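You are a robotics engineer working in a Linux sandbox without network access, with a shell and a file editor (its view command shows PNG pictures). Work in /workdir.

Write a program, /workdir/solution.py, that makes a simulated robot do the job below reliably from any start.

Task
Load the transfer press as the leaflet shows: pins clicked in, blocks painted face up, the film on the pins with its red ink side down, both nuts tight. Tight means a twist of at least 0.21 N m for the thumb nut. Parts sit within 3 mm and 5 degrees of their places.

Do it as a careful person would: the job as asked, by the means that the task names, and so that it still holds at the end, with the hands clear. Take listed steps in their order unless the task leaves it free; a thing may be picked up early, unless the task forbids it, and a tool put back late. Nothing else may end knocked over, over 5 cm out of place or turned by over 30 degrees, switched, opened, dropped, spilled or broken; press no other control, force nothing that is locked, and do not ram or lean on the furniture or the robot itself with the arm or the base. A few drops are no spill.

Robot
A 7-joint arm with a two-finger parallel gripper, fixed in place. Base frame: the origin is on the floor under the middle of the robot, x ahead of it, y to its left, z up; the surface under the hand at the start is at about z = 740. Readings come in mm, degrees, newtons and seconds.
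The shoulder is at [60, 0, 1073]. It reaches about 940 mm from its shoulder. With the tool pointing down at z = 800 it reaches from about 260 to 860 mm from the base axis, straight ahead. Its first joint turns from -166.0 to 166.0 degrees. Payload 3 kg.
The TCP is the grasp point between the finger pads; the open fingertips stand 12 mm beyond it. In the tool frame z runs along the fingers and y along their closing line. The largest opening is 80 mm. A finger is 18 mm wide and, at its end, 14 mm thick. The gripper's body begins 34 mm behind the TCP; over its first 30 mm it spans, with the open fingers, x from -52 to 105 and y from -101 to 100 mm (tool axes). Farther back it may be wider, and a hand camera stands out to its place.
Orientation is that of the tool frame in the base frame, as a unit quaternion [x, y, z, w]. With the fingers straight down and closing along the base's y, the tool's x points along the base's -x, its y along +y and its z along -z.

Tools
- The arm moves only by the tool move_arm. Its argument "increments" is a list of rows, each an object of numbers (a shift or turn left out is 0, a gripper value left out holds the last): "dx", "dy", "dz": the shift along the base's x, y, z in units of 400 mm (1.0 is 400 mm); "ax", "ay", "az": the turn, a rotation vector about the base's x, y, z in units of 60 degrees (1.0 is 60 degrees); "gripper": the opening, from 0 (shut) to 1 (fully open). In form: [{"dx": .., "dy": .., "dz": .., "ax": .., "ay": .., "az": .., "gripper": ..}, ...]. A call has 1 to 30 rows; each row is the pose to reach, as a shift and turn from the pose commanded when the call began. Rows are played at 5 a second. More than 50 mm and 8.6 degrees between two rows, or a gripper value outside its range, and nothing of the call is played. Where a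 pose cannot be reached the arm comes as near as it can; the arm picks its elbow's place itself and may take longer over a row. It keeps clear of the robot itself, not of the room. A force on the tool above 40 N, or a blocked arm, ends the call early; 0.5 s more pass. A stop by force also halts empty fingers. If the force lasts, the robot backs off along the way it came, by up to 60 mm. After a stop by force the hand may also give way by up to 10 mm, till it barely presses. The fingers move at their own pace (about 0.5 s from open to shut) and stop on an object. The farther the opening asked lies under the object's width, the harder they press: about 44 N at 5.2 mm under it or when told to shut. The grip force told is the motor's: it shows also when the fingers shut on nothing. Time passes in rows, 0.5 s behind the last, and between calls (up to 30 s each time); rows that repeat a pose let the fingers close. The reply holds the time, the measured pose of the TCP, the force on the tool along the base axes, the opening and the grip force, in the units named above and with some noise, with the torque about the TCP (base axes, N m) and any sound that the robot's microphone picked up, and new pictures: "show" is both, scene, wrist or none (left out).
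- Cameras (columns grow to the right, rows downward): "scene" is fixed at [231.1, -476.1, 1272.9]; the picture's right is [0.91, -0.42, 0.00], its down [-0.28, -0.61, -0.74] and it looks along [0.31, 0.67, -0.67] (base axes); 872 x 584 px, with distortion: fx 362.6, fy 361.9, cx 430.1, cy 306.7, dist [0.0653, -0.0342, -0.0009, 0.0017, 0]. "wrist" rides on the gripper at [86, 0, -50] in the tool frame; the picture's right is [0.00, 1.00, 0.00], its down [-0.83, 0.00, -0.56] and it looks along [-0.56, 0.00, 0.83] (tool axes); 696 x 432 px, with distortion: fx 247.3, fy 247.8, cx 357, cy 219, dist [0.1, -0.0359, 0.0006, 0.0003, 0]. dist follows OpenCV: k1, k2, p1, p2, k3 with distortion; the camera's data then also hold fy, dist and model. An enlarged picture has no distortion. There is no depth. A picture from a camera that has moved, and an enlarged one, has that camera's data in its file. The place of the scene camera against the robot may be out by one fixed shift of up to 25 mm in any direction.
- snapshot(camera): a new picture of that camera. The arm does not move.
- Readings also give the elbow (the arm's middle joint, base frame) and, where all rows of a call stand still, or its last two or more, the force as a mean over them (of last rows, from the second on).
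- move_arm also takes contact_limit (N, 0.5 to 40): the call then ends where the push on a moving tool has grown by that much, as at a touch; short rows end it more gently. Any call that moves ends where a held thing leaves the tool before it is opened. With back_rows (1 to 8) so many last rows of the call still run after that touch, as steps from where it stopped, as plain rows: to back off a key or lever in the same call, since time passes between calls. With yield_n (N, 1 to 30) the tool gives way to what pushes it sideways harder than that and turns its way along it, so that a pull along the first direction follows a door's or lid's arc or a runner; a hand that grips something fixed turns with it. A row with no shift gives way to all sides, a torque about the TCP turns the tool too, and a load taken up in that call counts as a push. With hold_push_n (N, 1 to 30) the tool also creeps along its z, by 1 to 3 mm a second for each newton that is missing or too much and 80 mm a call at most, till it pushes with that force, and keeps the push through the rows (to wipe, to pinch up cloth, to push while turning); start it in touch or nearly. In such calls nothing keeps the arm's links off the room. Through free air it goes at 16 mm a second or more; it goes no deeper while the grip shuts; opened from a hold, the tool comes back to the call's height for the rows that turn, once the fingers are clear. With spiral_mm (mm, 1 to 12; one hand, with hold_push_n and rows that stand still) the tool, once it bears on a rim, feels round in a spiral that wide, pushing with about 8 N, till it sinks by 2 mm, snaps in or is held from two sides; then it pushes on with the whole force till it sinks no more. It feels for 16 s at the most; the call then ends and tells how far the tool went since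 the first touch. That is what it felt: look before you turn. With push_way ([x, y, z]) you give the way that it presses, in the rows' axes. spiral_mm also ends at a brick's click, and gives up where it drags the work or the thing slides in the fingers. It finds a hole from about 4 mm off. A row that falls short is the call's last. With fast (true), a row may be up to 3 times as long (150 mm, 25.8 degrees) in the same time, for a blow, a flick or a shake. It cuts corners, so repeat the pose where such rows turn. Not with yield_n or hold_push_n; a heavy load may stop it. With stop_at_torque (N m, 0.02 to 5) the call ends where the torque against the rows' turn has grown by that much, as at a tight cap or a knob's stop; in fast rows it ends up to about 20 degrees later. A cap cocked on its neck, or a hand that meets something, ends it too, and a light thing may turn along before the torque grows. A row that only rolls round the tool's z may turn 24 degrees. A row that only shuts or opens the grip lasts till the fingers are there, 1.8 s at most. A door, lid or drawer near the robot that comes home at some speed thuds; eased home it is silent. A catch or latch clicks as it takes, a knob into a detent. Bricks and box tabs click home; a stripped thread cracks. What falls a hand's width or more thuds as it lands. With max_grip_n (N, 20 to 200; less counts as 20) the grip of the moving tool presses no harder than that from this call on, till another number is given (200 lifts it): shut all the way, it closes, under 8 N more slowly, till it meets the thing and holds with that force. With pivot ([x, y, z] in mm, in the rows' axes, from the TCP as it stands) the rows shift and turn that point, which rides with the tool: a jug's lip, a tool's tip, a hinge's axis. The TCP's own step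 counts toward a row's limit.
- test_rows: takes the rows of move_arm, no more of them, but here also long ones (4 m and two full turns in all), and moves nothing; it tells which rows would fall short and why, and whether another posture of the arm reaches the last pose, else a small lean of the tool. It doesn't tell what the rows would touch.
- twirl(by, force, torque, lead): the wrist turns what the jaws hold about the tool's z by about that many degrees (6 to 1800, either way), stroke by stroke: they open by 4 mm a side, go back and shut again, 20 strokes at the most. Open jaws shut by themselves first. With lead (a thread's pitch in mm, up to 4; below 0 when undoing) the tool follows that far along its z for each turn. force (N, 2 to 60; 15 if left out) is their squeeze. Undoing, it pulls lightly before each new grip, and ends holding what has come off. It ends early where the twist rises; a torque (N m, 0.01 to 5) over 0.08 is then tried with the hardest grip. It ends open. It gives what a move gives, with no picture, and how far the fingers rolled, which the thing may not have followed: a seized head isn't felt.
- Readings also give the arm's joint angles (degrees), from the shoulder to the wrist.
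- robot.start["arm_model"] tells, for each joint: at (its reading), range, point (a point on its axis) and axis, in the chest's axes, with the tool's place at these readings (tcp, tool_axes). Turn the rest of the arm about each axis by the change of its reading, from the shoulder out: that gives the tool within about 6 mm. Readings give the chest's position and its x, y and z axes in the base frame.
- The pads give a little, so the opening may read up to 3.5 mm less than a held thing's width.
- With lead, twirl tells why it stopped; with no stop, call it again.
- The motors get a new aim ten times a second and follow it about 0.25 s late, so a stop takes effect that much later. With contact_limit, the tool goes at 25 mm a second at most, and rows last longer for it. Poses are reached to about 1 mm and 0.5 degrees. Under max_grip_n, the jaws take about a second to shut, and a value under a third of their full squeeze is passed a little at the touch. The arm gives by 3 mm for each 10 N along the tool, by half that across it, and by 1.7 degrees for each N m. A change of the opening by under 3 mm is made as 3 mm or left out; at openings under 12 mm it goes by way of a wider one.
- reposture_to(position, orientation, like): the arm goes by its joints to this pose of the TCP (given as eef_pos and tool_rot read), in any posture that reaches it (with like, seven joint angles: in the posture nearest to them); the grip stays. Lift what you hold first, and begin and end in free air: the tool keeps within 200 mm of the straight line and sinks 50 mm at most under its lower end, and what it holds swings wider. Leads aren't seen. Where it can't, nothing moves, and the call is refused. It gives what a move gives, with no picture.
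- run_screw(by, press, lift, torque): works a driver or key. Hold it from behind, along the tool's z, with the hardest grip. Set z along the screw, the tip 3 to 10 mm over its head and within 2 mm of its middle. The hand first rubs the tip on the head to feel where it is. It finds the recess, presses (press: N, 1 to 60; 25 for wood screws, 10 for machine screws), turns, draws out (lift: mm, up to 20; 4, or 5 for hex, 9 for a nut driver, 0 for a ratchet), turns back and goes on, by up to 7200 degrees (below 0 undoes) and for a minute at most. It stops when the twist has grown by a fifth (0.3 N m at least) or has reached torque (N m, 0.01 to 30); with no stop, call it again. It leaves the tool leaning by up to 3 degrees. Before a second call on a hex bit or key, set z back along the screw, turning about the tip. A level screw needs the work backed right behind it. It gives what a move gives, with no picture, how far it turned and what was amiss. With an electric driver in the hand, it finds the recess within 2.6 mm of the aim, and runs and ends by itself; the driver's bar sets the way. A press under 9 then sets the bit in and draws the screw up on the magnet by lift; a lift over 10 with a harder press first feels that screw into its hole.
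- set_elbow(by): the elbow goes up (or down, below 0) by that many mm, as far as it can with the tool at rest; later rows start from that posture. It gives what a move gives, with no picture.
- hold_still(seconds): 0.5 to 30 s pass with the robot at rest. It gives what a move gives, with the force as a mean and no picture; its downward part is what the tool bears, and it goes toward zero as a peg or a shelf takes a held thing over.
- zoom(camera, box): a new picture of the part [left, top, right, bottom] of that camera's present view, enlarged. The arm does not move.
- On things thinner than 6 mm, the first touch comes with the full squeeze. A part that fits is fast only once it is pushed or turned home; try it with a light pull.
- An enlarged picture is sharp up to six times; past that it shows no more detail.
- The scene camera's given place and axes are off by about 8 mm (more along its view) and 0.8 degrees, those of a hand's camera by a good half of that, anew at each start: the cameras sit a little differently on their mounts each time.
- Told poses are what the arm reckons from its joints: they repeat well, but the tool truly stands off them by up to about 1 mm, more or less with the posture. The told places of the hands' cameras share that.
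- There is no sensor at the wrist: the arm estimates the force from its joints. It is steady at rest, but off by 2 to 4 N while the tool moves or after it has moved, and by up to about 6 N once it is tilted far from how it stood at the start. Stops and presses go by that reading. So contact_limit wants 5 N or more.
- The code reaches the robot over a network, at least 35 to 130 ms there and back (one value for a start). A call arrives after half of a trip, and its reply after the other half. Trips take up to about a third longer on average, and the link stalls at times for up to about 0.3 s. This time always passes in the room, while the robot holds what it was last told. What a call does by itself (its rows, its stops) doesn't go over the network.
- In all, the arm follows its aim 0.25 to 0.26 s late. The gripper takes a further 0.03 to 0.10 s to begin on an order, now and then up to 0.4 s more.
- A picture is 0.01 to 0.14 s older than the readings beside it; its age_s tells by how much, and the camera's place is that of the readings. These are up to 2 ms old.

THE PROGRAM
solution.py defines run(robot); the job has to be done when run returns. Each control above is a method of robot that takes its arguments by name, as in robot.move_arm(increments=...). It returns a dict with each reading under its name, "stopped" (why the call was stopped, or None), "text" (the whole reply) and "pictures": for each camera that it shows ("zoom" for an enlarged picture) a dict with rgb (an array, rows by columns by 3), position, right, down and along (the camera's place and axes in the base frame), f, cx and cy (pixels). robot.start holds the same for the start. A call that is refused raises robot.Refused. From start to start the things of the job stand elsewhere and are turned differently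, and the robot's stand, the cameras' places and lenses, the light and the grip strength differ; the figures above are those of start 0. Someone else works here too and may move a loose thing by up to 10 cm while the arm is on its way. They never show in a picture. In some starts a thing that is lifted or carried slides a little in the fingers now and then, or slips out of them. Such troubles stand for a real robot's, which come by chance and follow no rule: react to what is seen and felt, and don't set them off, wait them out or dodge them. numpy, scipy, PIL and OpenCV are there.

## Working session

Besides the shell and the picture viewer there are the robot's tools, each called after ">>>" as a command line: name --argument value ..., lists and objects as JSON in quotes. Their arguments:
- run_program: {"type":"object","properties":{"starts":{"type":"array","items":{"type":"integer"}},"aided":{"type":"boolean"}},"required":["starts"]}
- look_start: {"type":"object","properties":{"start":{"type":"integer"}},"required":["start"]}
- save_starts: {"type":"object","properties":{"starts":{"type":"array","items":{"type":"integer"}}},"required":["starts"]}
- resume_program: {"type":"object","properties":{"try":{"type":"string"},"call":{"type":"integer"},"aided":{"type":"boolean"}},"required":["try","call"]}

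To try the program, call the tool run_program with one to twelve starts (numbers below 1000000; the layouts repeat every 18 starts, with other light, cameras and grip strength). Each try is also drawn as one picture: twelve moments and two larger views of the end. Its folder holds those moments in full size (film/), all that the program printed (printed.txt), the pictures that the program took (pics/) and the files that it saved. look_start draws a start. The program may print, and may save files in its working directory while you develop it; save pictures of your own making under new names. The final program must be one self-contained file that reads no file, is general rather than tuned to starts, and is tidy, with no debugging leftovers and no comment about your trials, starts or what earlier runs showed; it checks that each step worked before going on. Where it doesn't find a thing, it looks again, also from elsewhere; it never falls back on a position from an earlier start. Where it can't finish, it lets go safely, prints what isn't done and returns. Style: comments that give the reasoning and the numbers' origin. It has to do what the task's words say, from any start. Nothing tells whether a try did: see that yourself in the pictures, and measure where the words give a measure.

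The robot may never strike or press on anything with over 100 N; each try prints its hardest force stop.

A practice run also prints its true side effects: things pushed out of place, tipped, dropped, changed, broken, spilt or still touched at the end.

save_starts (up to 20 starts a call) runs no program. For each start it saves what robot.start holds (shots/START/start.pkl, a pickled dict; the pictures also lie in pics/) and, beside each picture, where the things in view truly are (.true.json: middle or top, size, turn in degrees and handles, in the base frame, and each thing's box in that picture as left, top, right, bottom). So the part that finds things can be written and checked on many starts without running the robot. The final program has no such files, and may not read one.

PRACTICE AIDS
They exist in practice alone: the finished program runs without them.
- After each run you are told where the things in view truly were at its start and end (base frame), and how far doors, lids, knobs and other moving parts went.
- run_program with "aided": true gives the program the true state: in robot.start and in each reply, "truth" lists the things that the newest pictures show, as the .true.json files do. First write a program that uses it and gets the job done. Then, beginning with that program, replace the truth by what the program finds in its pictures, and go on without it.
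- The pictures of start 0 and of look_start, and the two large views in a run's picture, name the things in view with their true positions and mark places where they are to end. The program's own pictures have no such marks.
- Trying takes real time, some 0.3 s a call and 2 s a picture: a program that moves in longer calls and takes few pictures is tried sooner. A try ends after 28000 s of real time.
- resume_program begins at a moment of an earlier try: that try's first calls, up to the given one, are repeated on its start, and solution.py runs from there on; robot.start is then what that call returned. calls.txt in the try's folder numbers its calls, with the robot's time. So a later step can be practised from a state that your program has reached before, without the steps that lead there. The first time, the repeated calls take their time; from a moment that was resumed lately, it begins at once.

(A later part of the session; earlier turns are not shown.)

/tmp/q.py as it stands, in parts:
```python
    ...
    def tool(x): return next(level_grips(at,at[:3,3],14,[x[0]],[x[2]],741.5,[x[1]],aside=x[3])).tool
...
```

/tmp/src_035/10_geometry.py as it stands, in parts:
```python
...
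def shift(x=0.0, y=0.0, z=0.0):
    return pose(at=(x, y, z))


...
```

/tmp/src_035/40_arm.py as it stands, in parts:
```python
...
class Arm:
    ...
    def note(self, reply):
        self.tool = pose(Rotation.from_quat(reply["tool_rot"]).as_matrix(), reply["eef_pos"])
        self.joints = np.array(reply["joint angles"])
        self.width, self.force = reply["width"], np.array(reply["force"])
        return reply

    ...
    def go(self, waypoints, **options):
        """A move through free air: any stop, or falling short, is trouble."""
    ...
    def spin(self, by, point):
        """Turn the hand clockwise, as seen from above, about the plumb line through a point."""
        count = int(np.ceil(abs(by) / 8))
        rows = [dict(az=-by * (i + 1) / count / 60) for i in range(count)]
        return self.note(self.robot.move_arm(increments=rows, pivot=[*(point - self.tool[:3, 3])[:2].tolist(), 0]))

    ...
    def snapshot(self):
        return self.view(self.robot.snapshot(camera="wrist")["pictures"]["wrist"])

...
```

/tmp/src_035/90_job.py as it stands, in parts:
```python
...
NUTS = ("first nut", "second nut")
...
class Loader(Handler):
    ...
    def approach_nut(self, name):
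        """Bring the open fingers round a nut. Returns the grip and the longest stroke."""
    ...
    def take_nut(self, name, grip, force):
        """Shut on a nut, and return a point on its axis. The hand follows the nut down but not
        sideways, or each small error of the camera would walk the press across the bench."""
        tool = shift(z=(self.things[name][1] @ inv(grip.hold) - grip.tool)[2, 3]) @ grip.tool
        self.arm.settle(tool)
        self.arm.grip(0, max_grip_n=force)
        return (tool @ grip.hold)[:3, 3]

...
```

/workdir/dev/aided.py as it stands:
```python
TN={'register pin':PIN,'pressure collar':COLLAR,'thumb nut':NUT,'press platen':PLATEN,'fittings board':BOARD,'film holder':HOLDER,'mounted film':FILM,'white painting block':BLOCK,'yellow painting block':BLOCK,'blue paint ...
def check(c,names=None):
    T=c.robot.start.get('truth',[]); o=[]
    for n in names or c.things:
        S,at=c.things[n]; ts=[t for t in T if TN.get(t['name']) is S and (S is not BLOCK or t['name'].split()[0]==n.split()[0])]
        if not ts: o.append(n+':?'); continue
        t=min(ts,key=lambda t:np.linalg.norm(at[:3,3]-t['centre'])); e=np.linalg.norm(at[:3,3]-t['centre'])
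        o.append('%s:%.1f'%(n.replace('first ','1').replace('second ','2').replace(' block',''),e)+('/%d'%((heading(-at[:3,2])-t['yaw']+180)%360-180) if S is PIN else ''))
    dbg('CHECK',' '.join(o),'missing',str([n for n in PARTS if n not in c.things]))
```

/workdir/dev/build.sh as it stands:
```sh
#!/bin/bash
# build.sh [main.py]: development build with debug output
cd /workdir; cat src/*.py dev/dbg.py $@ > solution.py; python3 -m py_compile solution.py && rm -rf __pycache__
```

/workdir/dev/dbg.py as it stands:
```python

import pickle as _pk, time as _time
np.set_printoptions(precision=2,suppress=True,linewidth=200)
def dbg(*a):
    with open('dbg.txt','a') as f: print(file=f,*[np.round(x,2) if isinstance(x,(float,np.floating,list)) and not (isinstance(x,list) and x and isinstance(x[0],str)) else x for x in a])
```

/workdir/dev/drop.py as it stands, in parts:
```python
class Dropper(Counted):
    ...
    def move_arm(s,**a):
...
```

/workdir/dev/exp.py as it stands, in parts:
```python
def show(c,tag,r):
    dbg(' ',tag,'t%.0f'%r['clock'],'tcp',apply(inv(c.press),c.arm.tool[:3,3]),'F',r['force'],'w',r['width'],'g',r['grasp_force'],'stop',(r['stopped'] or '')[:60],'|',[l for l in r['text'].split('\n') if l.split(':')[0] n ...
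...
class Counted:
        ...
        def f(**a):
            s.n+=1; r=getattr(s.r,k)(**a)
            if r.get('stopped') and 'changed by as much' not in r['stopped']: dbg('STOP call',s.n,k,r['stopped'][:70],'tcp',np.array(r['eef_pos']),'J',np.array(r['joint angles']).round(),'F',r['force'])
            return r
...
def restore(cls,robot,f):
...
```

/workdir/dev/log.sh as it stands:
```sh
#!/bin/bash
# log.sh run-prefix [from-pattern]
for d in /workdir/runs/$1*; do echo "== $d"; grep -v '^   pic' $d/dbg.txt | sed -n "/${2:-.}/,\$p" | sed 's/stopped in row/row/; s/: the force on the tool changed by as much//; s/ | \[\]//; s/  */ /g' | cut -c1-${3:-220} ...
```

```bash
cd /workdir; for s in 78 80 84; do dev/log.sh 035_start$s 'DONE run_down second' 230 | grep -v '^cross\|^elbow\|CHECKP' | head -34; done
```

```text
== /workdir/runs/035_start78
DONE run_down second nut real 1239
review 0.78 [ 0.07 -0.55 -0.01 -0.23]
stance first nut [-120.21 -11.19 102.32 56.22 0. 0. -1. ] 240
nut 0.93 [-120.57 -10.43 95.95]
twists [-0.27 -0.19 -0.15 -0.27 -0.14 -0.22 -0.22 -0.23 -0.28 -0.31 -0.28 -0.28 -0.16 -0.07 -0.07 -0.27 -0.17 -0.27 -0.25 -0.1 -0.44 -0.32 -0.09 -0.24 -0.13 -0.12 -0.25 -0.1 -0.19 -0.17] 
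 widths [30.8 30.8 30.8 30.8 30.8 30.8 30.8 30.8 30.8 30.8 30.8 30.8 30.8 30.8 30.8 30.8 30.8 30.8 30.8 30.8 30.8 30.8 30.8 30.8 30.8 30.8 30.8 30.8 30.8 30.8 30.8]
twists [-0.15 -0.2 -0.2 -0.04 0.04 0.23 -0.05 -0.06 -0.19 0.19 -0.22 0.04 -0.26 0.21 -0.03 -0.34 -0.36 0.01 -0.22 -0.1 0.09 -0.15 0. -0.35 0.15 0.07 -0.1 -0.21 0.19 0.05] 
 widths [30.8 30.8 30.8 30.8 30.8 30.8 30.8 31.6 31.6 31.1 31.1 31.6 31.6 31.1 31.3 31.6 31.6 30.8 31.3 31.6 31.3 30.8 31.6 31.6 31.3 30.8 31.6 31.6 31.3 31.1 31.6]
twists [-0.17 -0.06 -0.02 0.19 0.04 -0.15 0.21 0.1 -0.09 0.01 0.16 0.05 -0.19 0.01 -0.04 -0.07 -0.5 0.23 0.19 -0.12 -0.14 0.09 0.07 -0.02 -0.06 0.12 0.03 -0.37 0.26 0.07] 
 widths [31.6 31.6 31.1 31.3 31.6 31.6 30.8 31.3 31.6 31.3 30.8 31.6 31.6 31.3 30.8 31.6 31.6 31.1 31.1 31.6 31.6 30.8 31.3 31.6 31.6 30.8 31.3 31.6 31.3 30.8 31.6]
nut 0.94 [-121.36 -10.84 95.55]
TROUBLE first nut the first nut does not come tight on its collar
review 0.73 [-2.65 0.75 0.01 -1.28]
review 0.7 [1.43 0.12 0. 1.45]
stance first nut [-121.36 -10.84 101.75 56.05 0. 0. -1. ] 240
nut 0.94 [-120.47 -11.81 95.3 ]
twists [-0.12 -0.15 0.08 0.09 0.01 -0.16 0.12 -0.12 -0.13 -0.41 0. 0.08 -0.17 -0.29 0.11 0.15 -0.25 0.06 0. -0.17 -0.08 0.11 0.07 -0.15 -0.34 0.21 -0.06 -0.24 -0.11 0.05] 
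 widths [31.6 31.6 31.3 31.1 31.6 31.6 31.1 31.3 31.6 31.6 30.8 31.3 31.6 31.3 30.8 31.6 31.6 31.3 31.1 31.6 31.6 31.3 31.1 31.6 31.6 30.8 31.3 31.6 31.6 30.8 31.3]
twists [ 0.06 0.19 0.08 0.17 0.13 -0.2 0.11 0.05 0.02 -0.22 0.05 -0.07 0.07 -0.16 0.08 -0.03 -0.16 0.07 -0.14 -0.37 -0.27 0.25 0.06 -0.09 -0.34 0.06 -0.02 -0.02 -0.19 -0.07] 
 widths [31.3 31.6 31.3 30.8 31.6 31.6 31.3 31.1 31.6 31.6 31.1 31.3 31.6 31.6 30.8 31.3 31.6 31.3 30.8 31.6 31.6 31.3 30.8 31.6 31.6 31.3 31.1 31.6 31.6 30.8 31.3]
twists [ 0.08 -0.11 -0.27 -0.04 0.08 -0.2 0.25 -0.02 0.13 -0.18 0.09 -0.17 -0.18 -0.21 0.26 -0.06 -0.27 -0.05 0.18 0.01 -0.17 -0.09 0.01 -0.07 -0.23 -0.09 0.12 -0.01 -0.15 0.21] 
 widths [31.3 31.6 31.6 30.8 31.3 31.6 31.3 30.8 31.6 31.6 31.3 31.1 31.6 31.6 30.8 31.3 31.6 31.6 30.8 31.3 31.6 31.3 30.8 31.6 31.6 31.3 31.1 31.6 31.6 31.1 31.3]
nut 0.93 [-121.22 -12.54 95.7 ]
TROUBLE first nut the first nut does not come tight on its collar
review 0.76 [-2.92 0.08 0. -1.59]
review 0.79 [0.95 5.15 0.01 1.01]
stance first nut [-121.22 -12.54 101.9 56.63 0. 0. -1. ] 240
nut 0.06 [-121.23 -12.55 98.06]
TROUBLE first nut the first nut is not on its stud
review 0.65 [ 0.39 3.66 -0.01 0.24]
review 0.33 [ -9.77 -130.79 0.03 0.3 ]
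stance first nut [-121.22 -12.54 101.9 56.38 0. 0. -1. ] 240
nut 0.13 [-121.23 -12.55 93.86]
== /workdir/runs/035_start80
DONE run_down second nut real 1324
review 0.85 [ 0.06 -0.32 -0. 0.09]
stance first nut [-119.18 -11.01 102.07 47.96 0. 0. -1. ] 240
nut 0.94 [-118.95 -11.02 96.06]
twists [-0.15 -0.1 -0.09 -0.11 0.02 0.13 -0.08 -0.08 0.2 0.2 -0.12 -0.01 -0.33 0.2 -0.08 -0.14 -0.02 0.12 0.02 -0.13 -0.07 0. 0.07 -0.21 0. 0.19 0. -0.19 0.09 -0.03] 
 widths [31.7 31.7 31.7 31.7 31.7 31.7 31.7 31.7 31. 30.6 31. 31.7 31.7 31. 31. 31.7 31.7 31. 31.3 31.7 31.3 30.6 31.3 31.7 31.3 31. 31.7 31.7 31. 31. 31.7]
twists [-0.06 -0.11 0.18 0.01 -0.16 -0.22 0.12 -0.04 -0.27 -0.07 0.1 -0.02 -0.16 0.14 0.23 -0.1 -0.22 0.24 0.05 0.05 -0.15 0.2 -0.11 -0.2 -0.18 0.2 -0.02 -0.04 0.14 0.11] 
 widths [31.7 31.7 31. 31.3 31.7 31.7 31. 31.3 31.7 31.3 30.6 31.3 31.7 31.3 31. 31.7 31.7 31. 31. 31.7 31.7 31. 31.3 31.7 31.7 31. 31.3 31.7 31.3 30.6 31.7]
twists [-0.04 -0.17 0.2 0.09 0. -0.21 0.23 0.11 0.04 -0.12 0.19 0.06 -0.08 -0.01 0.02 0.1 -0.06 0.22 0.11 0.17 -0.12 0.3 ] 
 widths [31.3 31.7 31.3 31. 31.7 31.7 31. 31. 31.7 31.7 31. 31.3 31.7 31.3 30.6 31.3 31.7 31.3 31. 31.7 31.7 31.3 31. ]
nut 0.91 [-119.83 -11.57 95.47]
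DONE tighten first nut real 1418
review 0.76 [-1.17 -0.33 -0.01 -0.05]
stance second nut [118.89 -10.32 102.46 24.01 0. 0. -1. ] 240
nut 0.93 [118.62 -10.15 96.38]
twists [-0.04 -0.08 -0.13 -0.04 0.03 -0.09 -0.05 -0.02 0. 0.02 -0.01 -0.06 -0.04 -0.05 0.12 0.02 0.06 0.04 0.06 0.13 0.15 -0.08 0.14 0.15 0.16 0.13 0.13 -0.03 0.16 0.23] 
 widths [31. 31. 31. 31. 31. 31. 31. 31. 31. 31. 31. 31. 31. 31. 31. 31. 31. 31. 31. 31. 31.7 31.7 31.3 30.6 30.6 30.6 31.3 31.7 31.3 31. 31.7]
twists [ 0.15 -0.07 0.14 0.04 -0.01 -0.14 0.24 0.06 0.09 -0.08 0.21 0.13 0.06 -0.08 0.15 -0.03 -0.17 -0.18 0.2 -0.03 0.01 0. 0.06 0.02 -0.1 0.13 0.06 0.01 -0.1 0.2 ] 
 widths [31.7 31.7 31. 31. 31.7 31.7 31. 30.6 31.7 31.7 31. 31. 31.7 31.7 31. 31. 31.7 31.7 31. 31.3 31.7 31.3 30.6 31.3 31.7 31.3 31. 31.7 31.7 31. 31. ]
twists [ 0.16 0. -0.13 0.24 0.11 -0.07 -0.07 0.16 0.08 -0.13 -0.01 0.23 0.14 -0.08 0.25 0.21 -0.11 -0.11 0.1 0.07 0.01 -0.07 0.26 0.11 0.01 -0.12 0.21 0.09 -0.04 0.07] 
 widths [31. 31.7 31.7 31. 31. 31.7 31.3 30.6 31. 31.7 31.3 30.6 31.3 31.7 31.3 30.6 31.3 31.7 31. 31. 31.7 31.7 31. 31. 31.7 31.3 30.6 31.3 31.7 31.3 30.6]
nut 0.95 [119.16 -10.61 95.75]
TROUBLE second nut the second nut does not come tight on its collar
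review 0.74 [ 0.1 -0.11 -0.01 -0.14]
review 0.85 [ 0.29 -0.27 -0.02 0.08]
stance second nut [119.16 -10.61 101.95 24.01 0. 0. -1. ] 240
nut 0.93 [119.17 -10.66 95.78]
twists [ 0.1 0.1 -0.12 0.22 -0.02 0.05 -0.15 0.1 0.04 -0.06 -0.12 0.3 ] 
 widths [30.6 31.3 31.7 31.3 31. 31.7 31.7 31. 31. 31.7 31.7 31. 31.3]
nut 0.9 [119.81 -10.44 95.73]
DONE tighten second nut real 1547
review 0.81 [ 1.17 1.05 -0. 0.87]
stance first nut [-119.83 -11.57 101.67 47.15 0. 0. -1. ] 240
== /workdir/runs/035_start84
DONE run_down second nut real 1601
review 0.7 [ 0.02 -0.36 -0.02 0.09]
stance first nut [-119.96 -11.07 102.37 45.09 0. 0. -1. ] 240
nut 0.94 [-119.73 -10.95 96.01]
twists [-0.15 -0.05 -0.11 -0.03 -0.14 -0.08 -0.16 -0.06 -0.05 -0.13 -0.19 -0.08 0.05 0.01 -0.15 0.11 -0.11 -0.14 -0.06 -0.01 -0.12 -0.03 -0.03 0.01 -0.15 -0.02 0.03 0.07 0.16 0.34] 
 widths [30.5 30.5 30.5 30.5 30.5 30.5 30.5 30.5 30.5 30.5 30.5 30.5 30.5 30.5 30.5 30.5 30.5 30.5 30.5 30.5 30.5 30.5 30.5 30.5 30.5 30.5 30.5 30.5 30.5 30.8 30.8]
twists [ 0.39 0.22 0.04 -0.21 0.19 0.11 0.15 0.06 0.17 0.12 -0.02 0.28 0.32 0.31 -0.14 0.44 0.16 0.06 -0.08 0.35 0.09 0. -0.12 0.33 0.24 -0.01 0.18 0.19 0.09 -0.02] 
 widths [30.8 31.1 31.6 31.4 30.8 31.1 31.4 31.4 30.8 31.4 31.4 31.1 30.8 31.4 31.4 31.1 30.8 31.4 31.4 30.8 31.1 31.4 31.4 30.8 31.1 31.6 31.1 30.8 31.4 31.6 31.1]
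twists [ 0.41 0.11 0.14 -0.07 0.28 0.15 0.1 -0.09 0.46 0.15 0.06 0.01 0.37 0.24 -0.11 0.21 0.38 -0.02 -0.07 0.41 0.37 0.15 -0.1 0.54 0.09 0.06 -0.28 0.29 0.17 -0.15] 
 widths [31.1 30.8 31.4 31.4 31.1 30.8 31.4 31.4 30.8 31.1 31.4 31.4 30.8 31.1 31.4 31.1 30.8 31.4 31.4 31.1 30.8 31.4 31.4 30.8 31.1 31.4 31.4 30.8 31.1 31.6 31.4]
nut 0.92 [-120.01 -11.08 95.43]
TROUBLE first nut the first nut does not come tight on its collar
review 0.76 [-0.22 -0.52 -0.02 0.07]
review 0.73 [-0.03 0.01 -0.02 0.02]
stance first nut [-120.01 -11.08 101.63 45.03 0. 0. -1. ] 240
nut 0.94 [-119.76 -10.78 95.24]
twists [ 0. 0.22 0.1 -0.11 0.42 0.26 0.06 -0.02 0.32 0.3 0.04 -0.03 0.32 0.13 0.11 -0.1 0.32 0.17 -0.1 0.26 0.33 0.2 0.14 0.23 0.19 0.17 -0.14 0.32 0.19 0.02] 
 widths [31.1 30.8 31.4 31.6 31.1 30.8 31.4 31.4 31.1 30.8 31.4 31.4 30.8 31.1 31.4 31.4 30.8 31.1 31.4 31.4 30.8 31.4 31.4 31.1 30.8 31.4 31.4 31.1 30.8 31.4 31.4]
twists [-0.21 0.34 0.11 -0.16 -0.07 0.37 0.15 -0.05 0.3 0.26 0.12 -0.19 0.34 0.24 -0.08 -0.17 0.46 0.2 -0.04 -0.06 0.17 0.23 -0.11 0.11 0.3 0.12 -0.23 0.41 0.22 0.18] 
 widths [31.4 30.8 31.1 31.4 31.4 30.8 31.4 31.6 31.1 30.8 31.4 31.4 31.1 30.8 31.4 31.4 30.8 31.1 31.4 31.4 30.8 31.1 31.6 31.4 30.8 31.4 31.6 31.1 30.8 31.4 31.4]
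twists [-0.11 0.38 0.05 0.11 -0.18 0.35 0.08 -0.01 0. 0.24 0.24 -0.16 0.35 0.01 0.16 -0.17 0.29 0.12 0.08 -0.14 0.28 0.14 0.07 -0.03 0.11 0.09] 
 widths [31.4 31.1 30.8 31.4 31.4 30.8 31.1 31.4 31.4 30.8 31.1 31.6 31.1 30.8 31.4 31.4 31.1 30.8 31.4 31.4 30.8 31.1 31.4 31.4 30.8 31.1 31.6]
nut 0.95 [-119.48 -11.41 95.6 ]
DONE tighten first nut real 1788
review 0.71 [ 0.06 -0.04 -0.01 -0. ]
stance second nut [118.23 -10.02 102.49 21.03 0. 0. -1. ] 240
nut 0.93 [117.91 -9.96 96.03]
twists [ 0. 0.07 -0.1 0. -0.07 0.01 0.01 -0.01 -0.08 0.07 0.04 -0.01 0.03 0.06 0.04 0.17 0.11 -0.13 0.01 0.02 -0.02 0.02 0.08 0.21 0.11 0.23 0.16 0.31 0.21 0.13] 
 widths [31.4 31.4 31.4 31.4 31.4 31.4 31.4 31.4 31.4 31.4 31.4 31.4 31.4 31.4 31.4 31.4 31.4 31.4 31.1 30.8 30.8 30.8 30.8 30.8 30.8 30.8 30.8 30.8 30.8 31.1 31.4]
twists [-0.13 0.16 0.32 0.16 -0.02 -0.19 0.32 -0.07 0.01 0.15 0.26 0.15 0. 0.25 0.28 -0.06 -0.21 0.1 0.17 0.07 -0.23 0.36 0.21 0.04 -0.11 0.17 0.2 0.06 0.17 0.23] 
 widths [31.4 31.4 30.8 31.1 31.4 31.4 30.8 31.1 31.4 31.4 30.8 31.4 31.6 31.1 30.8 31.4 31.4 31.1 30.8 31.4 31.4 30.8 31.1 31.4 31.4 30.8 31.1 31.4 31.4 30.8 31.4]
twists [ 0.06 -0.05 0.22 0.25 -0.04 -0.15 0.41 0.07 0.1 -0.08 0.3 0.22 0.08 -0.11 0.26 0.16 -0.01 0.11 0.28 0.03 0.06 0.22 0.26 0.2 -0.04 0.38 0.29 0.27] 
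 widths [31.1 31.4 31.1 30.8 31.4 31.4 31.1 30.8 31.4 31.4 30.8 30.8 31.4 31.4 30.8 31.1 31.4 31.4 30.5 31.1 31.4 31.1 30.5 31.4 31.4 31.1 30.8 31.4 31.4]
```

```bash
cd /workdir; for d in runs/035* runs/029*; do python3 - $d <<'E'
import sys,re,numpy as np
t=open(sys.argv[1]+'/dbg.txt').read()
g=re.findall(r'^  grip .* g ([\d.]+)',t,re.M)
T=[np.array(a.split(),float) for a in re.findall(r'twists \[(.*?)\]',t,re.S)]; W=[np.array(a.split(),float) for a in re.findall(r'widths \[(.*?)\]',t,re.S)]
ride=[x for x,w in zip(T,W) if len(x)>5 and np.ptp(w[:5])>.4]; free=[x[:10] for x,w in zip(T,W) if len(x)>18 and np.ptp(w[:18])<.1]
r=np.concatenate(ride) if ride else None
print(sys.argv[1][5:],'grip',max(map(float,g)),'strokes',len(T),'free',[round(float(f.mean()),2) for f in free],'ride mean/q85',None if r is None else np.round([r.mean(),np.quantile(r,.85)],2),'last',[float(x[-1]) for x in T][-4:])
E
done; grep CHECKPOINT runs/035_start80/dbg.txt | tail -6
```

```text
035_start72 grip 24.4 strokes 8 free [-0.11, -0.04] ride mean/q85 [0.11 0.31] last [0.3, 0.08, 0.07, 0.05]
035_start73 grip 27.5 strokes 5 free [0.17, 0.19] ride mean/q85 [0.35 0.5 ] last [0.16, 0.31, 0.66, 0.65]
035_start74 grip 34.6 strokes 5 free [0.08] ride mean/q85 [0.22 0.44] last [0.6, 0.56, 0.15, 0.69]
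035_start75 grip 33.3 strokes 0 free [] ride mean/q85 None last []
035_start76 grip 34.4 strokes 0 free [] ride mean/q85 None last []
035_start77 grip 42.6 strokes 5 free [0.01] ride mean/q85 [0.25 0.54] last [0.41, 0.66, 0.58, 0.56]
035_start78 grip 21.4 strokes 6 free [-0.23] ride mean/q85 [-0.03  0.12] last [0.07, 0.05, -0.07, 0.21]
035_start80 grip 25.3 strokes 9 free [-0.04] ride mean/q85 [0.03 0.19] last [0.07, 0.3, 0.31, 0.27]
035_start81 grip 39.6 strokes 0 free [] ride mean/q85 None last []
035_start82 grip 33.4 strokes 0 free [] ride mean/q85 None last []
035_start83 grip 36.5 strokes 6 free [0.01] ride mean/q85 None last [0.32, 0.67, 0.88, 0.67]
035_start84 grip 33.7 strokes 14 free [-0.1, -0.01] ride mean/q85 [0.12 0.32] last [0.02, 0.2, -0.02, 0.19]
029_start54 grip 29.6 strokes 6 free [-0.14, 0.04] ride mean/q85 [0.12 0.31] last [-0.02, -0.03, -0.09, -0.02]
029_start57 grip 41.5 strokes 6 free [-0.14, -0.02] ride mean/q85 [0.15 0.39] last [0.39, 0.09, 0.57, 0.26]
029_start60 grip 26.3 strokes 6 free [0.11, 0.2] ride mean/q85 [0.32 0.48] last [0.11, 0.65, 0.41, 0.06]
029_start62 grip 41.6 strokes 5 free [0.05, 0.1] ride mean/q85 None last [0.59, 0.56, 0.59, 0.59]
029_start63 grip 44.5 strokes 0 free [] ride mean/q85 None last []
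029_start65 grip 31.6 strokes 0 free [] ride mean/q85 None last []
029_start67 grip 24.4 strokes 0 free [] ride mean/q85 None last []
029_start68 grip 37.7 strokes 8 free [-0.01] ride mean/q85 [0.2  0.38] last [0.57, 0.44, 0.48, 0.58]
029_start69 grip 44.5 strokes 4 free [] ride mean/q85 None last [0.68, 0.64, 0.7, 0.6]
029_start70 grip 23.4 strokes 0 free [] ride mean/q85 None last []
029_start71 grip 23.6 strokes 0 free [] ride mean/q85 None last []
CHECKPOINT run_down_firstnut call 711
CHECKPOINT run_down_secondnut call 804
CHECKPOINT tighten_firstnut call 918
CHECKPOINT tighten_secondnut call 1076
CHECKPOINT tighten_firstnut call 1107
CHECKPOINT tighten_secondnut call 1146Traceback (most recent call last):
  File "<stdin>", line 7, in <module>
ValueError: max() iterable argument is empty
```

```bash
cd /workdir; dev/log.sh 035_start76 'DONE load first nut' 190 | grep -v '^cross\|^elbow\|CHECKP' | head -42;  dev/log.sh 035_start82 . 200 | grep -B12 -A6 -m1 TROUBLE
```

```text
== /workdir/runs/035_start76
DONE load first nut real 1022
inspect 1 0.84 ('NUT', array([-122.06, -182.91, 7.97, 45.03, 0. , 0. , 1. ]))
pick second nut [-122.06 -182.91 7.97 45.03 0. 0. 1. ] tool [-122.06 -182.91 14.27 -64.97 0. 0. -1. ] cost 0.0 open 42.2 
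confirm second nut 0.9 -0.0 [-0.22 0.48 0.01]
 lower t1013 tcp [-122.87 -182.49 13. ] F [-1.5 -0.7 1.7] w 41.9 g 0.0 stop 
 grip t1014 tcp [-123.15 -182.63 13.6 ] F [-0.9 -1.1 1.1] w 31.3 g 34.0 stop 
 lift t1016 tcp [-123.29 -182.92 28.6 ] F [-1.2 -0.1 -0.2] w 31.3 g 34.3 stop 
held second nut 0.91 1 [-0.15 0.07 -0. ] [ 0.98 0.26 -0.33]
press seen 0.68 [0.06 0.1 0.01]
 lower t1030 tcp [120.7 -11.66 108.9 ] F [-1.3 -1.2 0.8] w 31.3 g 34.3 stop row 11 
left 1.01
 first turn 36 t1031 tcp [120.49 -12.29 108.7 ] F [-1.9 -0.3 1.4] w 31.3 g 33.9 stop 
review 0.8 [-0.01 3.8 -0.01 0.36]
verify second nut 0.92 [-1.26 -3.84 -0.05] 0.0
TROUBLE second nut the second nut does not sit in its place
review 0.78 [-0.03 -1.14 -0. -0.23]
inspect 1 0 None
inspect 2 0 None
fallen 0.71 [118.79 -13.54 103.25 0.16 -0.03 -0.08 1. ]
pick second nut [118.79 -13.54 103.25 0.16 -0.03 -0.08 1. ] tool [119.13 -17.52 110.17 -85.1 -0.01 0.17 -0.98] cost 7.33 open 42.2 
confirm second nut 0.54 -0.03 [1.12 0.61 0.03]
 lower t1090 tcp [119.5 -16.51 110.4 ] F [-1.5 -0.1 1.5] w 41.9 g 0.0 stop 
 grip t1091 tcp [119.43 -16.58 110.4 ] F [-1.8 0.2 1.3] w 30.8 g 34.2 stop 
 lift t1093 tcp [119.08 -17.35 110.9 ] F [-3.3 -0.9 0.7] w 30.4 g 33.8 stop row 4 a
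STOP call 673 move_arm row 1: the held thing left the tool; the commanded pose is tcp [784.8 163.7 872.5] J [ 14. 44. -2. 86. 10. 43. -45.] F [-2.1 -0.4 2. ]
TROUBLE second nut a move ended early (row 1: the held thing left the tool; the commanded pose is now the measured one)
LOST second nut [119.13 -12.37 125.39 94.23 -0. -0. 1. ]
review 0.54 [ 0.4 4.02 -0.01 -0.06]
inspect 1 0 None
inspect 2 0 None
fallen 0.75 [118.75 -18.76 103.1 94.97 0.01 0.06 1. ]
pick second nut [118.75 -18.76 103.1 94.97 0.01 0.06 1. ] tool [118.75 -18.76 110.2 -85.04 -0.02 0.17 -0.98] cost 3.33 open 42.2 
confirm second nut 0.63 0.05 [0.24 0.17 0.05]
 lower t1135 tcp [119.19 -18.49 110.4 ] F [-1.1 -0.5 2.3] w 41.9 g 0.0 stop 
 grip t1136 tcp [119.26 -18.42 110.6 ] F [ 0.4 -0.8 2. ] w 30.6 g 34.0 stop 
 lift t1138 tcp [119.26 -19.13 110.6 ] F [-3.4 -1.6 2.1] w 30.6 g 34.3 stop row 4 a
STOP call 701 move_arm row 1: the held thing left the tool; the commanded pose is tcp [786. 165.6 872.7] J [ 13. 44. -2. 85. 11. 43. -45.] F [-1.7 0.1 2.1]
TROUBLE second nut a move ended early (row 1: the held thing left the tool; the commanded pose is now the measured one)
LOST second nut [118.55 -18.21 125.45 95.03 0.01 -0. 1. ]
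review 0.27 [ 30.95 112.78 0.03 -0.24]
inspect 1 0 None
inspect 1 0.74 ('PIN', array([122.38, -47.9 , 47. , -79.61, 0.18, -0.98, 0. ]))
inspect 2 0.71 ('PIN', array([122.28, -48.01, 47.15, -79.79, 0.18, -0.98, 0. ]))
pick first pin [122.28 -48.01 47.15 -79.79 0.18 -0.98 0. ] tool [124.23 -58.84 55.08 100.21 -0.16 0.9 -0.41] cost 22.0 open 25.0 
elbow [ -7.5 28.5 26.3 112.7 -11.5 45. -120.4]
confirm first pin 0.8 -0.05 [-0.13 -0.7 -0.04]
 lower t322 tcp [124.35 -59.24 55.7 ] F [-1.5 -0.7 2.6] w 25.1 g 0.0 stop 
 grip t323 tcp [124.49 -59.66 55.4 ] F [-1.4 -0.5 3. ] w 13.0 g 33.3 stop 
 lift t324 tcp [124.28 -59.59 70.2 ] F [-0.6 -1.4 0.6] w 13.0 g 32.6 stop 
via -50.0
elbow [ -9.9 36.1 17.1 120.9 116. 44.6 18.4]
cross 1 0 13.7 26 97
STOP call 162 move_arm row 1: the held thing left the tool; the commanded pose is tcp [647.2 166.4 818.4] J [ -9. 34. 17. 121. 112. 43. 20.] F [-1.6 -1.6 1.9]
TROUBLE first pin a move ended early (row 1: the held thing left the tool; the commanded pose is now the measured one)
LOST first pin [119.05 -49.53 69.4 -32.72 0.22 -0.97 0.04]
review 0.76 [-0.02 0.18 -0.01 0. ]
inspect 1 0.4 ('PIN', array([118.77, -68.9 , 7. , -91.37, -0.02, -1. , 0. ]))
inspect 2 0.31 ('PIN', array([118.12, -72.53, 7. , -87.46, 0.04, -1. , 0. ]))
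fallen 0.29 [114.86 -69.45 20.33 170.51 0.11 0.16 0.98]
elbow [ 0.2 26. 17.8 112.7 -5.2 45.5 -124.7]
```

```bash
cd /workdir; cat > dev/main_exp.py <<'E'
def run(robot):
    try: exp(robot)
    except Exception:
        import traceback; dbg(traceback.format_exc()); raise
def exp(robot):
    c=restore(Loader,robot,'/workdir/runs/035_start80/state_run_down_secondnut.pkl'); A=c.arm; R=c.robot
    def tq(n=4): return round(float(np.mean([A.note(R.hold_still(seconds=.5))['ft_torque'][2] for _ in range(n)])),2)
    def yaw(name):
        T=[t for t in R.snapshot(camera='wrist')['truth'] if 'nut' in t['name']]; t=min(T,key=lambda t:np.linalg.norm(t['centre']-c.things[name][1][:3,3])); return t['yaw'],t['centre'][2]
    for name in NUTS[::-1]:
        grip,stroke=c.approach_nut(name); dbg('open',tq(8),yaw(name))
        for rep in range(2):
            axis=c.take_nut(name,grip,200); dbg('shut',tq(8)); n=0; slips=0; w0=[A.width]; L=[]
            while n<stroke-6 and slips<16:
                by=3 if slips or n>60 or rep else 10
                A.spin(by,axis); n+=by; t=tq(); w0.append(A.width); slips+=A.width>min(w0)+.6
                L.append('%d:%.2f/%.1f'%(n,t,A.width)+('/Y%.1f'%yaw(name)[0] if len(L)%5==0 else ''))
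            dbg(' '.join(L)); dbg('end',tq(8),yaw(name)); A.grip(grip.opening); dbg('opened',tq(8),yaw(name)); A.spin(3,axis); dbg('free',tq(8)); A.spin(-n-3,axis)
            if slips>=16: break
        axis=c.take_nut(name,grip,200)
        piv=[*(axis-A.tool[:3,3])[:2].tolist(),0]
        A.note(R.move_arm(increments=[dict(az=-8*(i+1)/60) for i in range(12)],pivot=piv)); dbg('steady 40/s',tq(),yaw(name))
        A.note(R.move_arm(increments=[dict(az=-23*(i+1)/60) for i in range(5)],pivot=piv,fast=True)); dbg('fast',tq(),yaw(name))
        A.grip(grip.opening); A.spin(-211,axis)
        r=A.note(R.twirl(by=120,force=60,torque=.4,lead=1.25)); show(c,'twirl',r); dbg(yaw(name))
        A.grip(grip.opening); A.go([shift(z=30)@A.tool],mm=8)
E
dev/build.sh dev/exp.py dev/aided.py dev/main_exp.py
```

```text
(no output)
```

>>> resume_program --try "035_start80" --call 804 --aided true

```text
start 80: the program ran to its end; ended at 2434 s after 1032 calls; force stops 0; side effects: none; picture: runs/036_start80/film.png
truly, at the start (base frame, mm): white painting block middle [318.0, 384.0, 749.0], turned -157.0 degrees; yellow painting block middle [482.0, 396.0, 749.0], turned 171.0 degrees; blue painting block middle [222.0, 377.0, 749.0], turned -178.0 degrees; pressure collar middle [-44.0, 443.0, 745.0], turned -71.0 degrees; pressure collar middle [181.0, 403.0, 745.0], turned 87.0 degrees; mounted film middle [48.0, 553.0, 823.0], turned 0.0 degrees; press platen middle [626.0, 637.0, 761.0], turned 78.0 degrees; register pin middle [190.0, 449.0, 747.0], turned -44.0 degrees; thumb nut middle [59.0, 377.0, 764.0], turned -74.0 degrees; register pin middle [51.0, 324.0, 747.0], turned 31.0 degrees; thumb nut middle [270.0, 351.0, 748.0], turned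 -144.0 degrees; transfer press middle [320.0, 534.0, 789.0], turned 0.0 degrees; leaflet middle [320.0, 702.0, 873.0], turned 0.0 degrees; fittings board middle [70.0, 423.0, 748.0], turned 0.0 degrees; film holder middle [48.0, 550.0, 756.0], turned 0.0 degrees
truly, at the end (base frame, mm): pressure collar middle [200.0, 522.0, 823.0], turned 139.0 degrees; pressure collar middle [438.0, 523.0, 822.0], turned -114.0 degrees; mounted film middle [319.0, 518.0, 799.0], turned 1.0 degrees; press platen middle [318.0, 522.0, 821.0], turned 0.0 degrees; register pin middle [269.0, 577.0, 788.0], turned -87.0 degrees; thumb nut middle [200.0, 522.0, 836.0], turned 84.0 degrees; thumb nut middle [438.0, 523.0, 835.0], turned 20.0 degrees; transfer press middle [319.0, 533.0, 789.0], turned 0.0 degrees; film holder middle [48.0, 551.0, 756.0], turned 0.0 degrees; fittings board middle [70.0, 423.0, 748.0], turned 0.0 degrees; leaflet middle [320.0, 702.0, 873.0], turned 0.0 degrees
truly, parts that move: brown mailer left inner wall turns from 90 (shut) to 0 (open) degrees: -0 at the start, -0 to -0 on the way, -0 at the end; brown mailer left wall top turns from 90 (shut) to 0 (open) degrees: -0 at the start, -0 to -0 on the way, -0 at the end; brown mailer left outer wall turns from 90 (shut) to 0 (open) degrees: -0 at the start, -0 to -0 on the way, -0 at the end; brown mailer left back ear turns from 90 (shut) to 0 (open) degrees: 0 at the start, 0 to 0 on the way, 0 at the end; brown mailer left lid wing turns from 90 (shut) to 0 (open) degrees: 0 at the start, 0 to 0 on the way, 0 at the end; brown mailer left front ear turns from 90 (shut) to 0 (open) degrees: -0 at the start, -0 to -0 on the way, -0 at the end
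```

```bash
cd /workdir; dev/log.sh 036 . 1600
```

```text
== /workdir/runs/036_start80
review 0.85 [ 0.09 -0.31 -0.02 0.1 ]
stance second nut [118.89 -10.32 102.46 23.96 0. 0. -1. ] 240
nut 0.93 [118.86 -10.3 96.25]
open -0.06 (-46.0, 836.0)
shut -0.11
10:-0.20/31.0/Y-58.0 20:-0.09/31.0 30:-0.03/31.0 40:-0.13/31.0 50:-0.17/31.0 60:-0.07/31.0/Y-109.0 70:-0.20/31.0 73:-0.18/31.0 76:-0.08/31.0 79:-0.02/31.0 82:-0.07/30.6/Y-131.0 85:-0.03/30.6 88:-0.07/30.6 91:-0.10/30.6 94:-0.12/30.6 97:-0.15/30.6/Y-147.0 100:-0.17/30.6 103:-0.16/30.6 106:-0.17/30.6 109:-0.10/30.6 112:-0.04/30.6/Y-162.0 115:-0.05/30.6 118:-0.11/30.6 121:-0.14/30.6 124:-0.15/30.6 127:-0.10/30.6/Y-177.0 130:-0.11/30.6 133:-0.20/30.6 136:-0.10/30.6 139:-0.11/30.6 142:-0.08/30.6/Y168.0 145:-0.09/30.6 148:-0.07/30.6 151:-0.11/30.6 154:-0.08/30.6 157:-0.07/30.6/Y152.0 160:-0.08/30.6 163:-0.08/30.6 166:-0.06/30.6 169:-0.13/30.6 172:-0.14/30.6/Y138.0 175:-0.07/30.6 178:-0.12/30.6 181:-0.08/30.6 184:-0.07/30.6 187:-0.04/30.6/Y122.0 190:-0.11/30.6 193:-0.14/30.6 196:-0.12/30.6 199:0.03/30.6 202:0.05/30.6/Y107.0 205:-0.04/30.6 208:-0.14/30.6 211:-0.02/30.6 214:-0.10/30.6 217:-0.12/30.6/Y92.0 220:-0.10/30.6 223:-0.12/30.6 226:-0.14/30.6 229:-0.13/30.6 232:-0.06/30.6/Y77.0 235:-0.06/30.6
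end -0.07 (74.0, 836.0)
opened -0.11 (74.0, 836.0)
free -0.11
shut -0.12
3:-0.04/31.0/Y71.0 6:-0.10/31.0 9:-0.07/31.0 12:-0.07/31.0 15:-0.10/31.0 18:-0.14/31.0/Y56.0 21:-0.07/31.0 24:-0.07/31.0 27:-0.06/31.0 30:-0.05/31.0 33:-0.02/31.3/Y42.0 36:-0.07/31.3 39:-0.04/31.7 42:-0.08/31.7 45:-0.09/31.7 48:-0.06/31.3/Y41.0 51:-0.16/31.3 54:-0.37/31.0 57:-0.16/30.6 60:0.04/30.6 63:0.01/30.6/Y37.0 66:0.07/30.6 69:0.05/30.6 72:0.07/31.0 75:0.02/31.3 78:-0.02/31.3/Y30.0 81:-0.04/31.7 84:-0.06/31.7 87:-0.21/31.7 90:-0.27/31.3 93:-0.20/31.0/Y30.0 96:-0.29/31.0 99:-0.03/30.6 102:-0.04/30.6 105:-0.07/31.0 108:-0.02/31.3/Y28.0 111:-0.02/31.3 114:-0.10/31.3 117:-0.06/31.7 120:-0.02/31.3 123:-0.09/31.3/Y27.0 126:-0.16/31.0 129:-0.24/30.6 132:-0.00/30.6 135:0.06/31.0 138:0.05/31.0/Y26.0 141:0.08/31.3
end 0.05 (25.0, 835.0)
opened -0.18 (25.0, 835.0)
free -0.17
steady 40/s -0.35 (24.0, 835.0)
fast -0.07 (19.0, 835.0)
 twirl t2078 tcp [119.17 -9.96 105. ] F [-0.5 0.3 0.3] w 48.2 g 0.1 stop | ['fingers rolled: 120.0', 'strokes: 3']
(19.0, 835.0)
review 0.85 [ 0.37 0.39 -0.02 0.01]
stance first nut [-119.18 -11.01 102.07 47.96 0. 0. -1. ] 240
nut 0.94 [-118.98 -10.36 95.73]
open -0.08 (-167.0, 836.0)
shut -0.12
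10:-0.19/31.7/Y-177.0 20:-0.10/31.7 30:-0.08/31.7 40:-0.05/31.7 50:-0.14/31.7 60:-0.04/31.7/Y136.0 70:-0.18/31.3 73:-0.27/31.0 76:-0.21/30.6 79:-0.19/30.6 82:-0.15/30.6/Y131.0 85:-0.22/30.6 88:-0.07/30.6 91:-0.00/30.6 94:-0.13/30.6 97:-0.01/30.6/Y117.0 100:0.03/30.6 103:0.01/30.6 106:-0.03/30.6 109:-0.18/30.6 112:-0.05/30.6/Y102.0 115:-0.07/30.6 118:-0.12/30.6 121:-0.00/31.0 124:-0.08/31.3 127:-0.02/31.3/Y96.0 130:-0.12/31.7 133:-0.18/31.7 136:-0.10/31.7 139:-0.18/31.3 142:-0.20/31.0/Y96.0 145:-0.37/31.0 148:0.01/30.6 151:0.04/31.0 154:0.06/31.0 157:0.09/31.3/Y94.0 160:0.04/31.7 163:-0.13/31.7 166:-0.20/31.7 169:-0.14/31.3 172:-0.24/31.3/Y94.0 175:-0.30/31.0 178:-0.19/30.6 181:0.01/30.6 184:0.09/31.0 187:-0.04/31.3/Y93.0 190:-0.01/31.3 193:0.01/31.7 196:-0.16/31.7
end -0.2 (92.0, 836.0)
opened -0.18 (92.0, 836.0)
free -0.22
steady 40/s -0.03 (90.0, 836.0)
fast -0.12 (84.0, 836.0)
STOP call 1029 twirl the twist at the wrist rose to the torque asked for tcp [202.3 524.1 841.6] J [ 43. 24. 30. 128. -23. 33. -127.] F [-0.4 -1.5 -0.9]
 twirl t2432 tcp [-116.93 -9.9 101.6 ] F [-0.4 -1.5 -0.9] w 48.6 g 0.0 stop the twist at the wrist rose to the torque asked for | ['fingers rolled: 10.0', 'strokes: 2', 'stopped: the twist at the wrist rose to the torque asked for']
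(84.0, 836.0)
```

```bash
cd /workdir; for d in runs/035_start{83,77,74,73} runs/029_start{62,69,68,57}; do python3 - $d <<'E'
import sys,re,numpy as np
t=open(sys.argv[1]+'/dbg.txt').read()
T=[np.array(a.split(),float) for a in re.findall(r'twists \[(.*?)\]',t,re.S)]; W=[np.array(a.split(),float) for a in re.findall(r'widths \[(.*?)\]',t,re.S)]
print(sys.argv[1])
for x,w in list(zip(T,W))[:4]:
    k=next((i for i in range(len(w)) if w[i]>w[:i+1].min()+.4),len(w)); 
    if k>6: print('  ',' '.join('%d'%(100*v) for v in x[:k][-18:]),'|',len(x)-k+1)
E
done
```

```text
runs/035_start83
   -1 11 9 8 6 9 3 -7 5 14 19 6 9 8 7 23 17 13 | 0
   13 8 21 19 10 13 37 52 60 | 0
   23 27 23 24 23 10 5 18 13 45 21 28 28 15 37 36 38 32 | 0
runs/035_start77
   -3 -13 6 2 -2 3 -22 9 18 37 41 20 43 68 | 0
   -4 -11 6 6 13 19 30 15 19 16 32 43 33 8 38 53 45 41 | 1
runs/035_start74
   -9 -12 7 6 -12 -2 -8 6 5 1 11 6 19 45 42 32 | 12
   5 25 17 12 13 12 17 2 9 21 10 19 28 18 7 43 40 60 | 0
runs/035_start73
   7 19 32 21 22 17 12 15 19 12 32 19 22 9 24 22 43 56 | 0
   30 24 26 12 23 34 19 35 23 38 36 40 40 32 38 53 46 32 | 3
runs/029_start62
   6 4 4 5 5 8 13 3 21 14 0 7 10 -2 1 3 6 8 | 0
   4 24 10 28 28 59 | 0
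   16 15 22 17 24 21 32 17 14 22 28 32 32 19 24 47 52 56 | 0
runs/029_start69
   0 4 7 5 0 0 -5 -8 -1 -6 0 35 22 13 31 51 55 37 | 4
   10 32 17 19 33 28 36 31 | 5
runs/029_start68
   -4 -5 -2 8 -12 -4 -12 -5 5 -5 3 -6 -2 -9 3 5 -1 4 | 0
   8 3 2 7 11 12 12 28 28 34 53 46 | 9
   13 26 -2 12 5 3 32 23 23 26 8 19 28 34 31 | 0
runs/029_start57
   -14 -7 -18 -12 -10 -11 -4 -8 1 -10 -11 -3 -7 -13 -13 0 22 30 | 0
   9 12 3 -1 14 10 23 10 11 9 14 14 10 17 22 24 37 39 | 0
```

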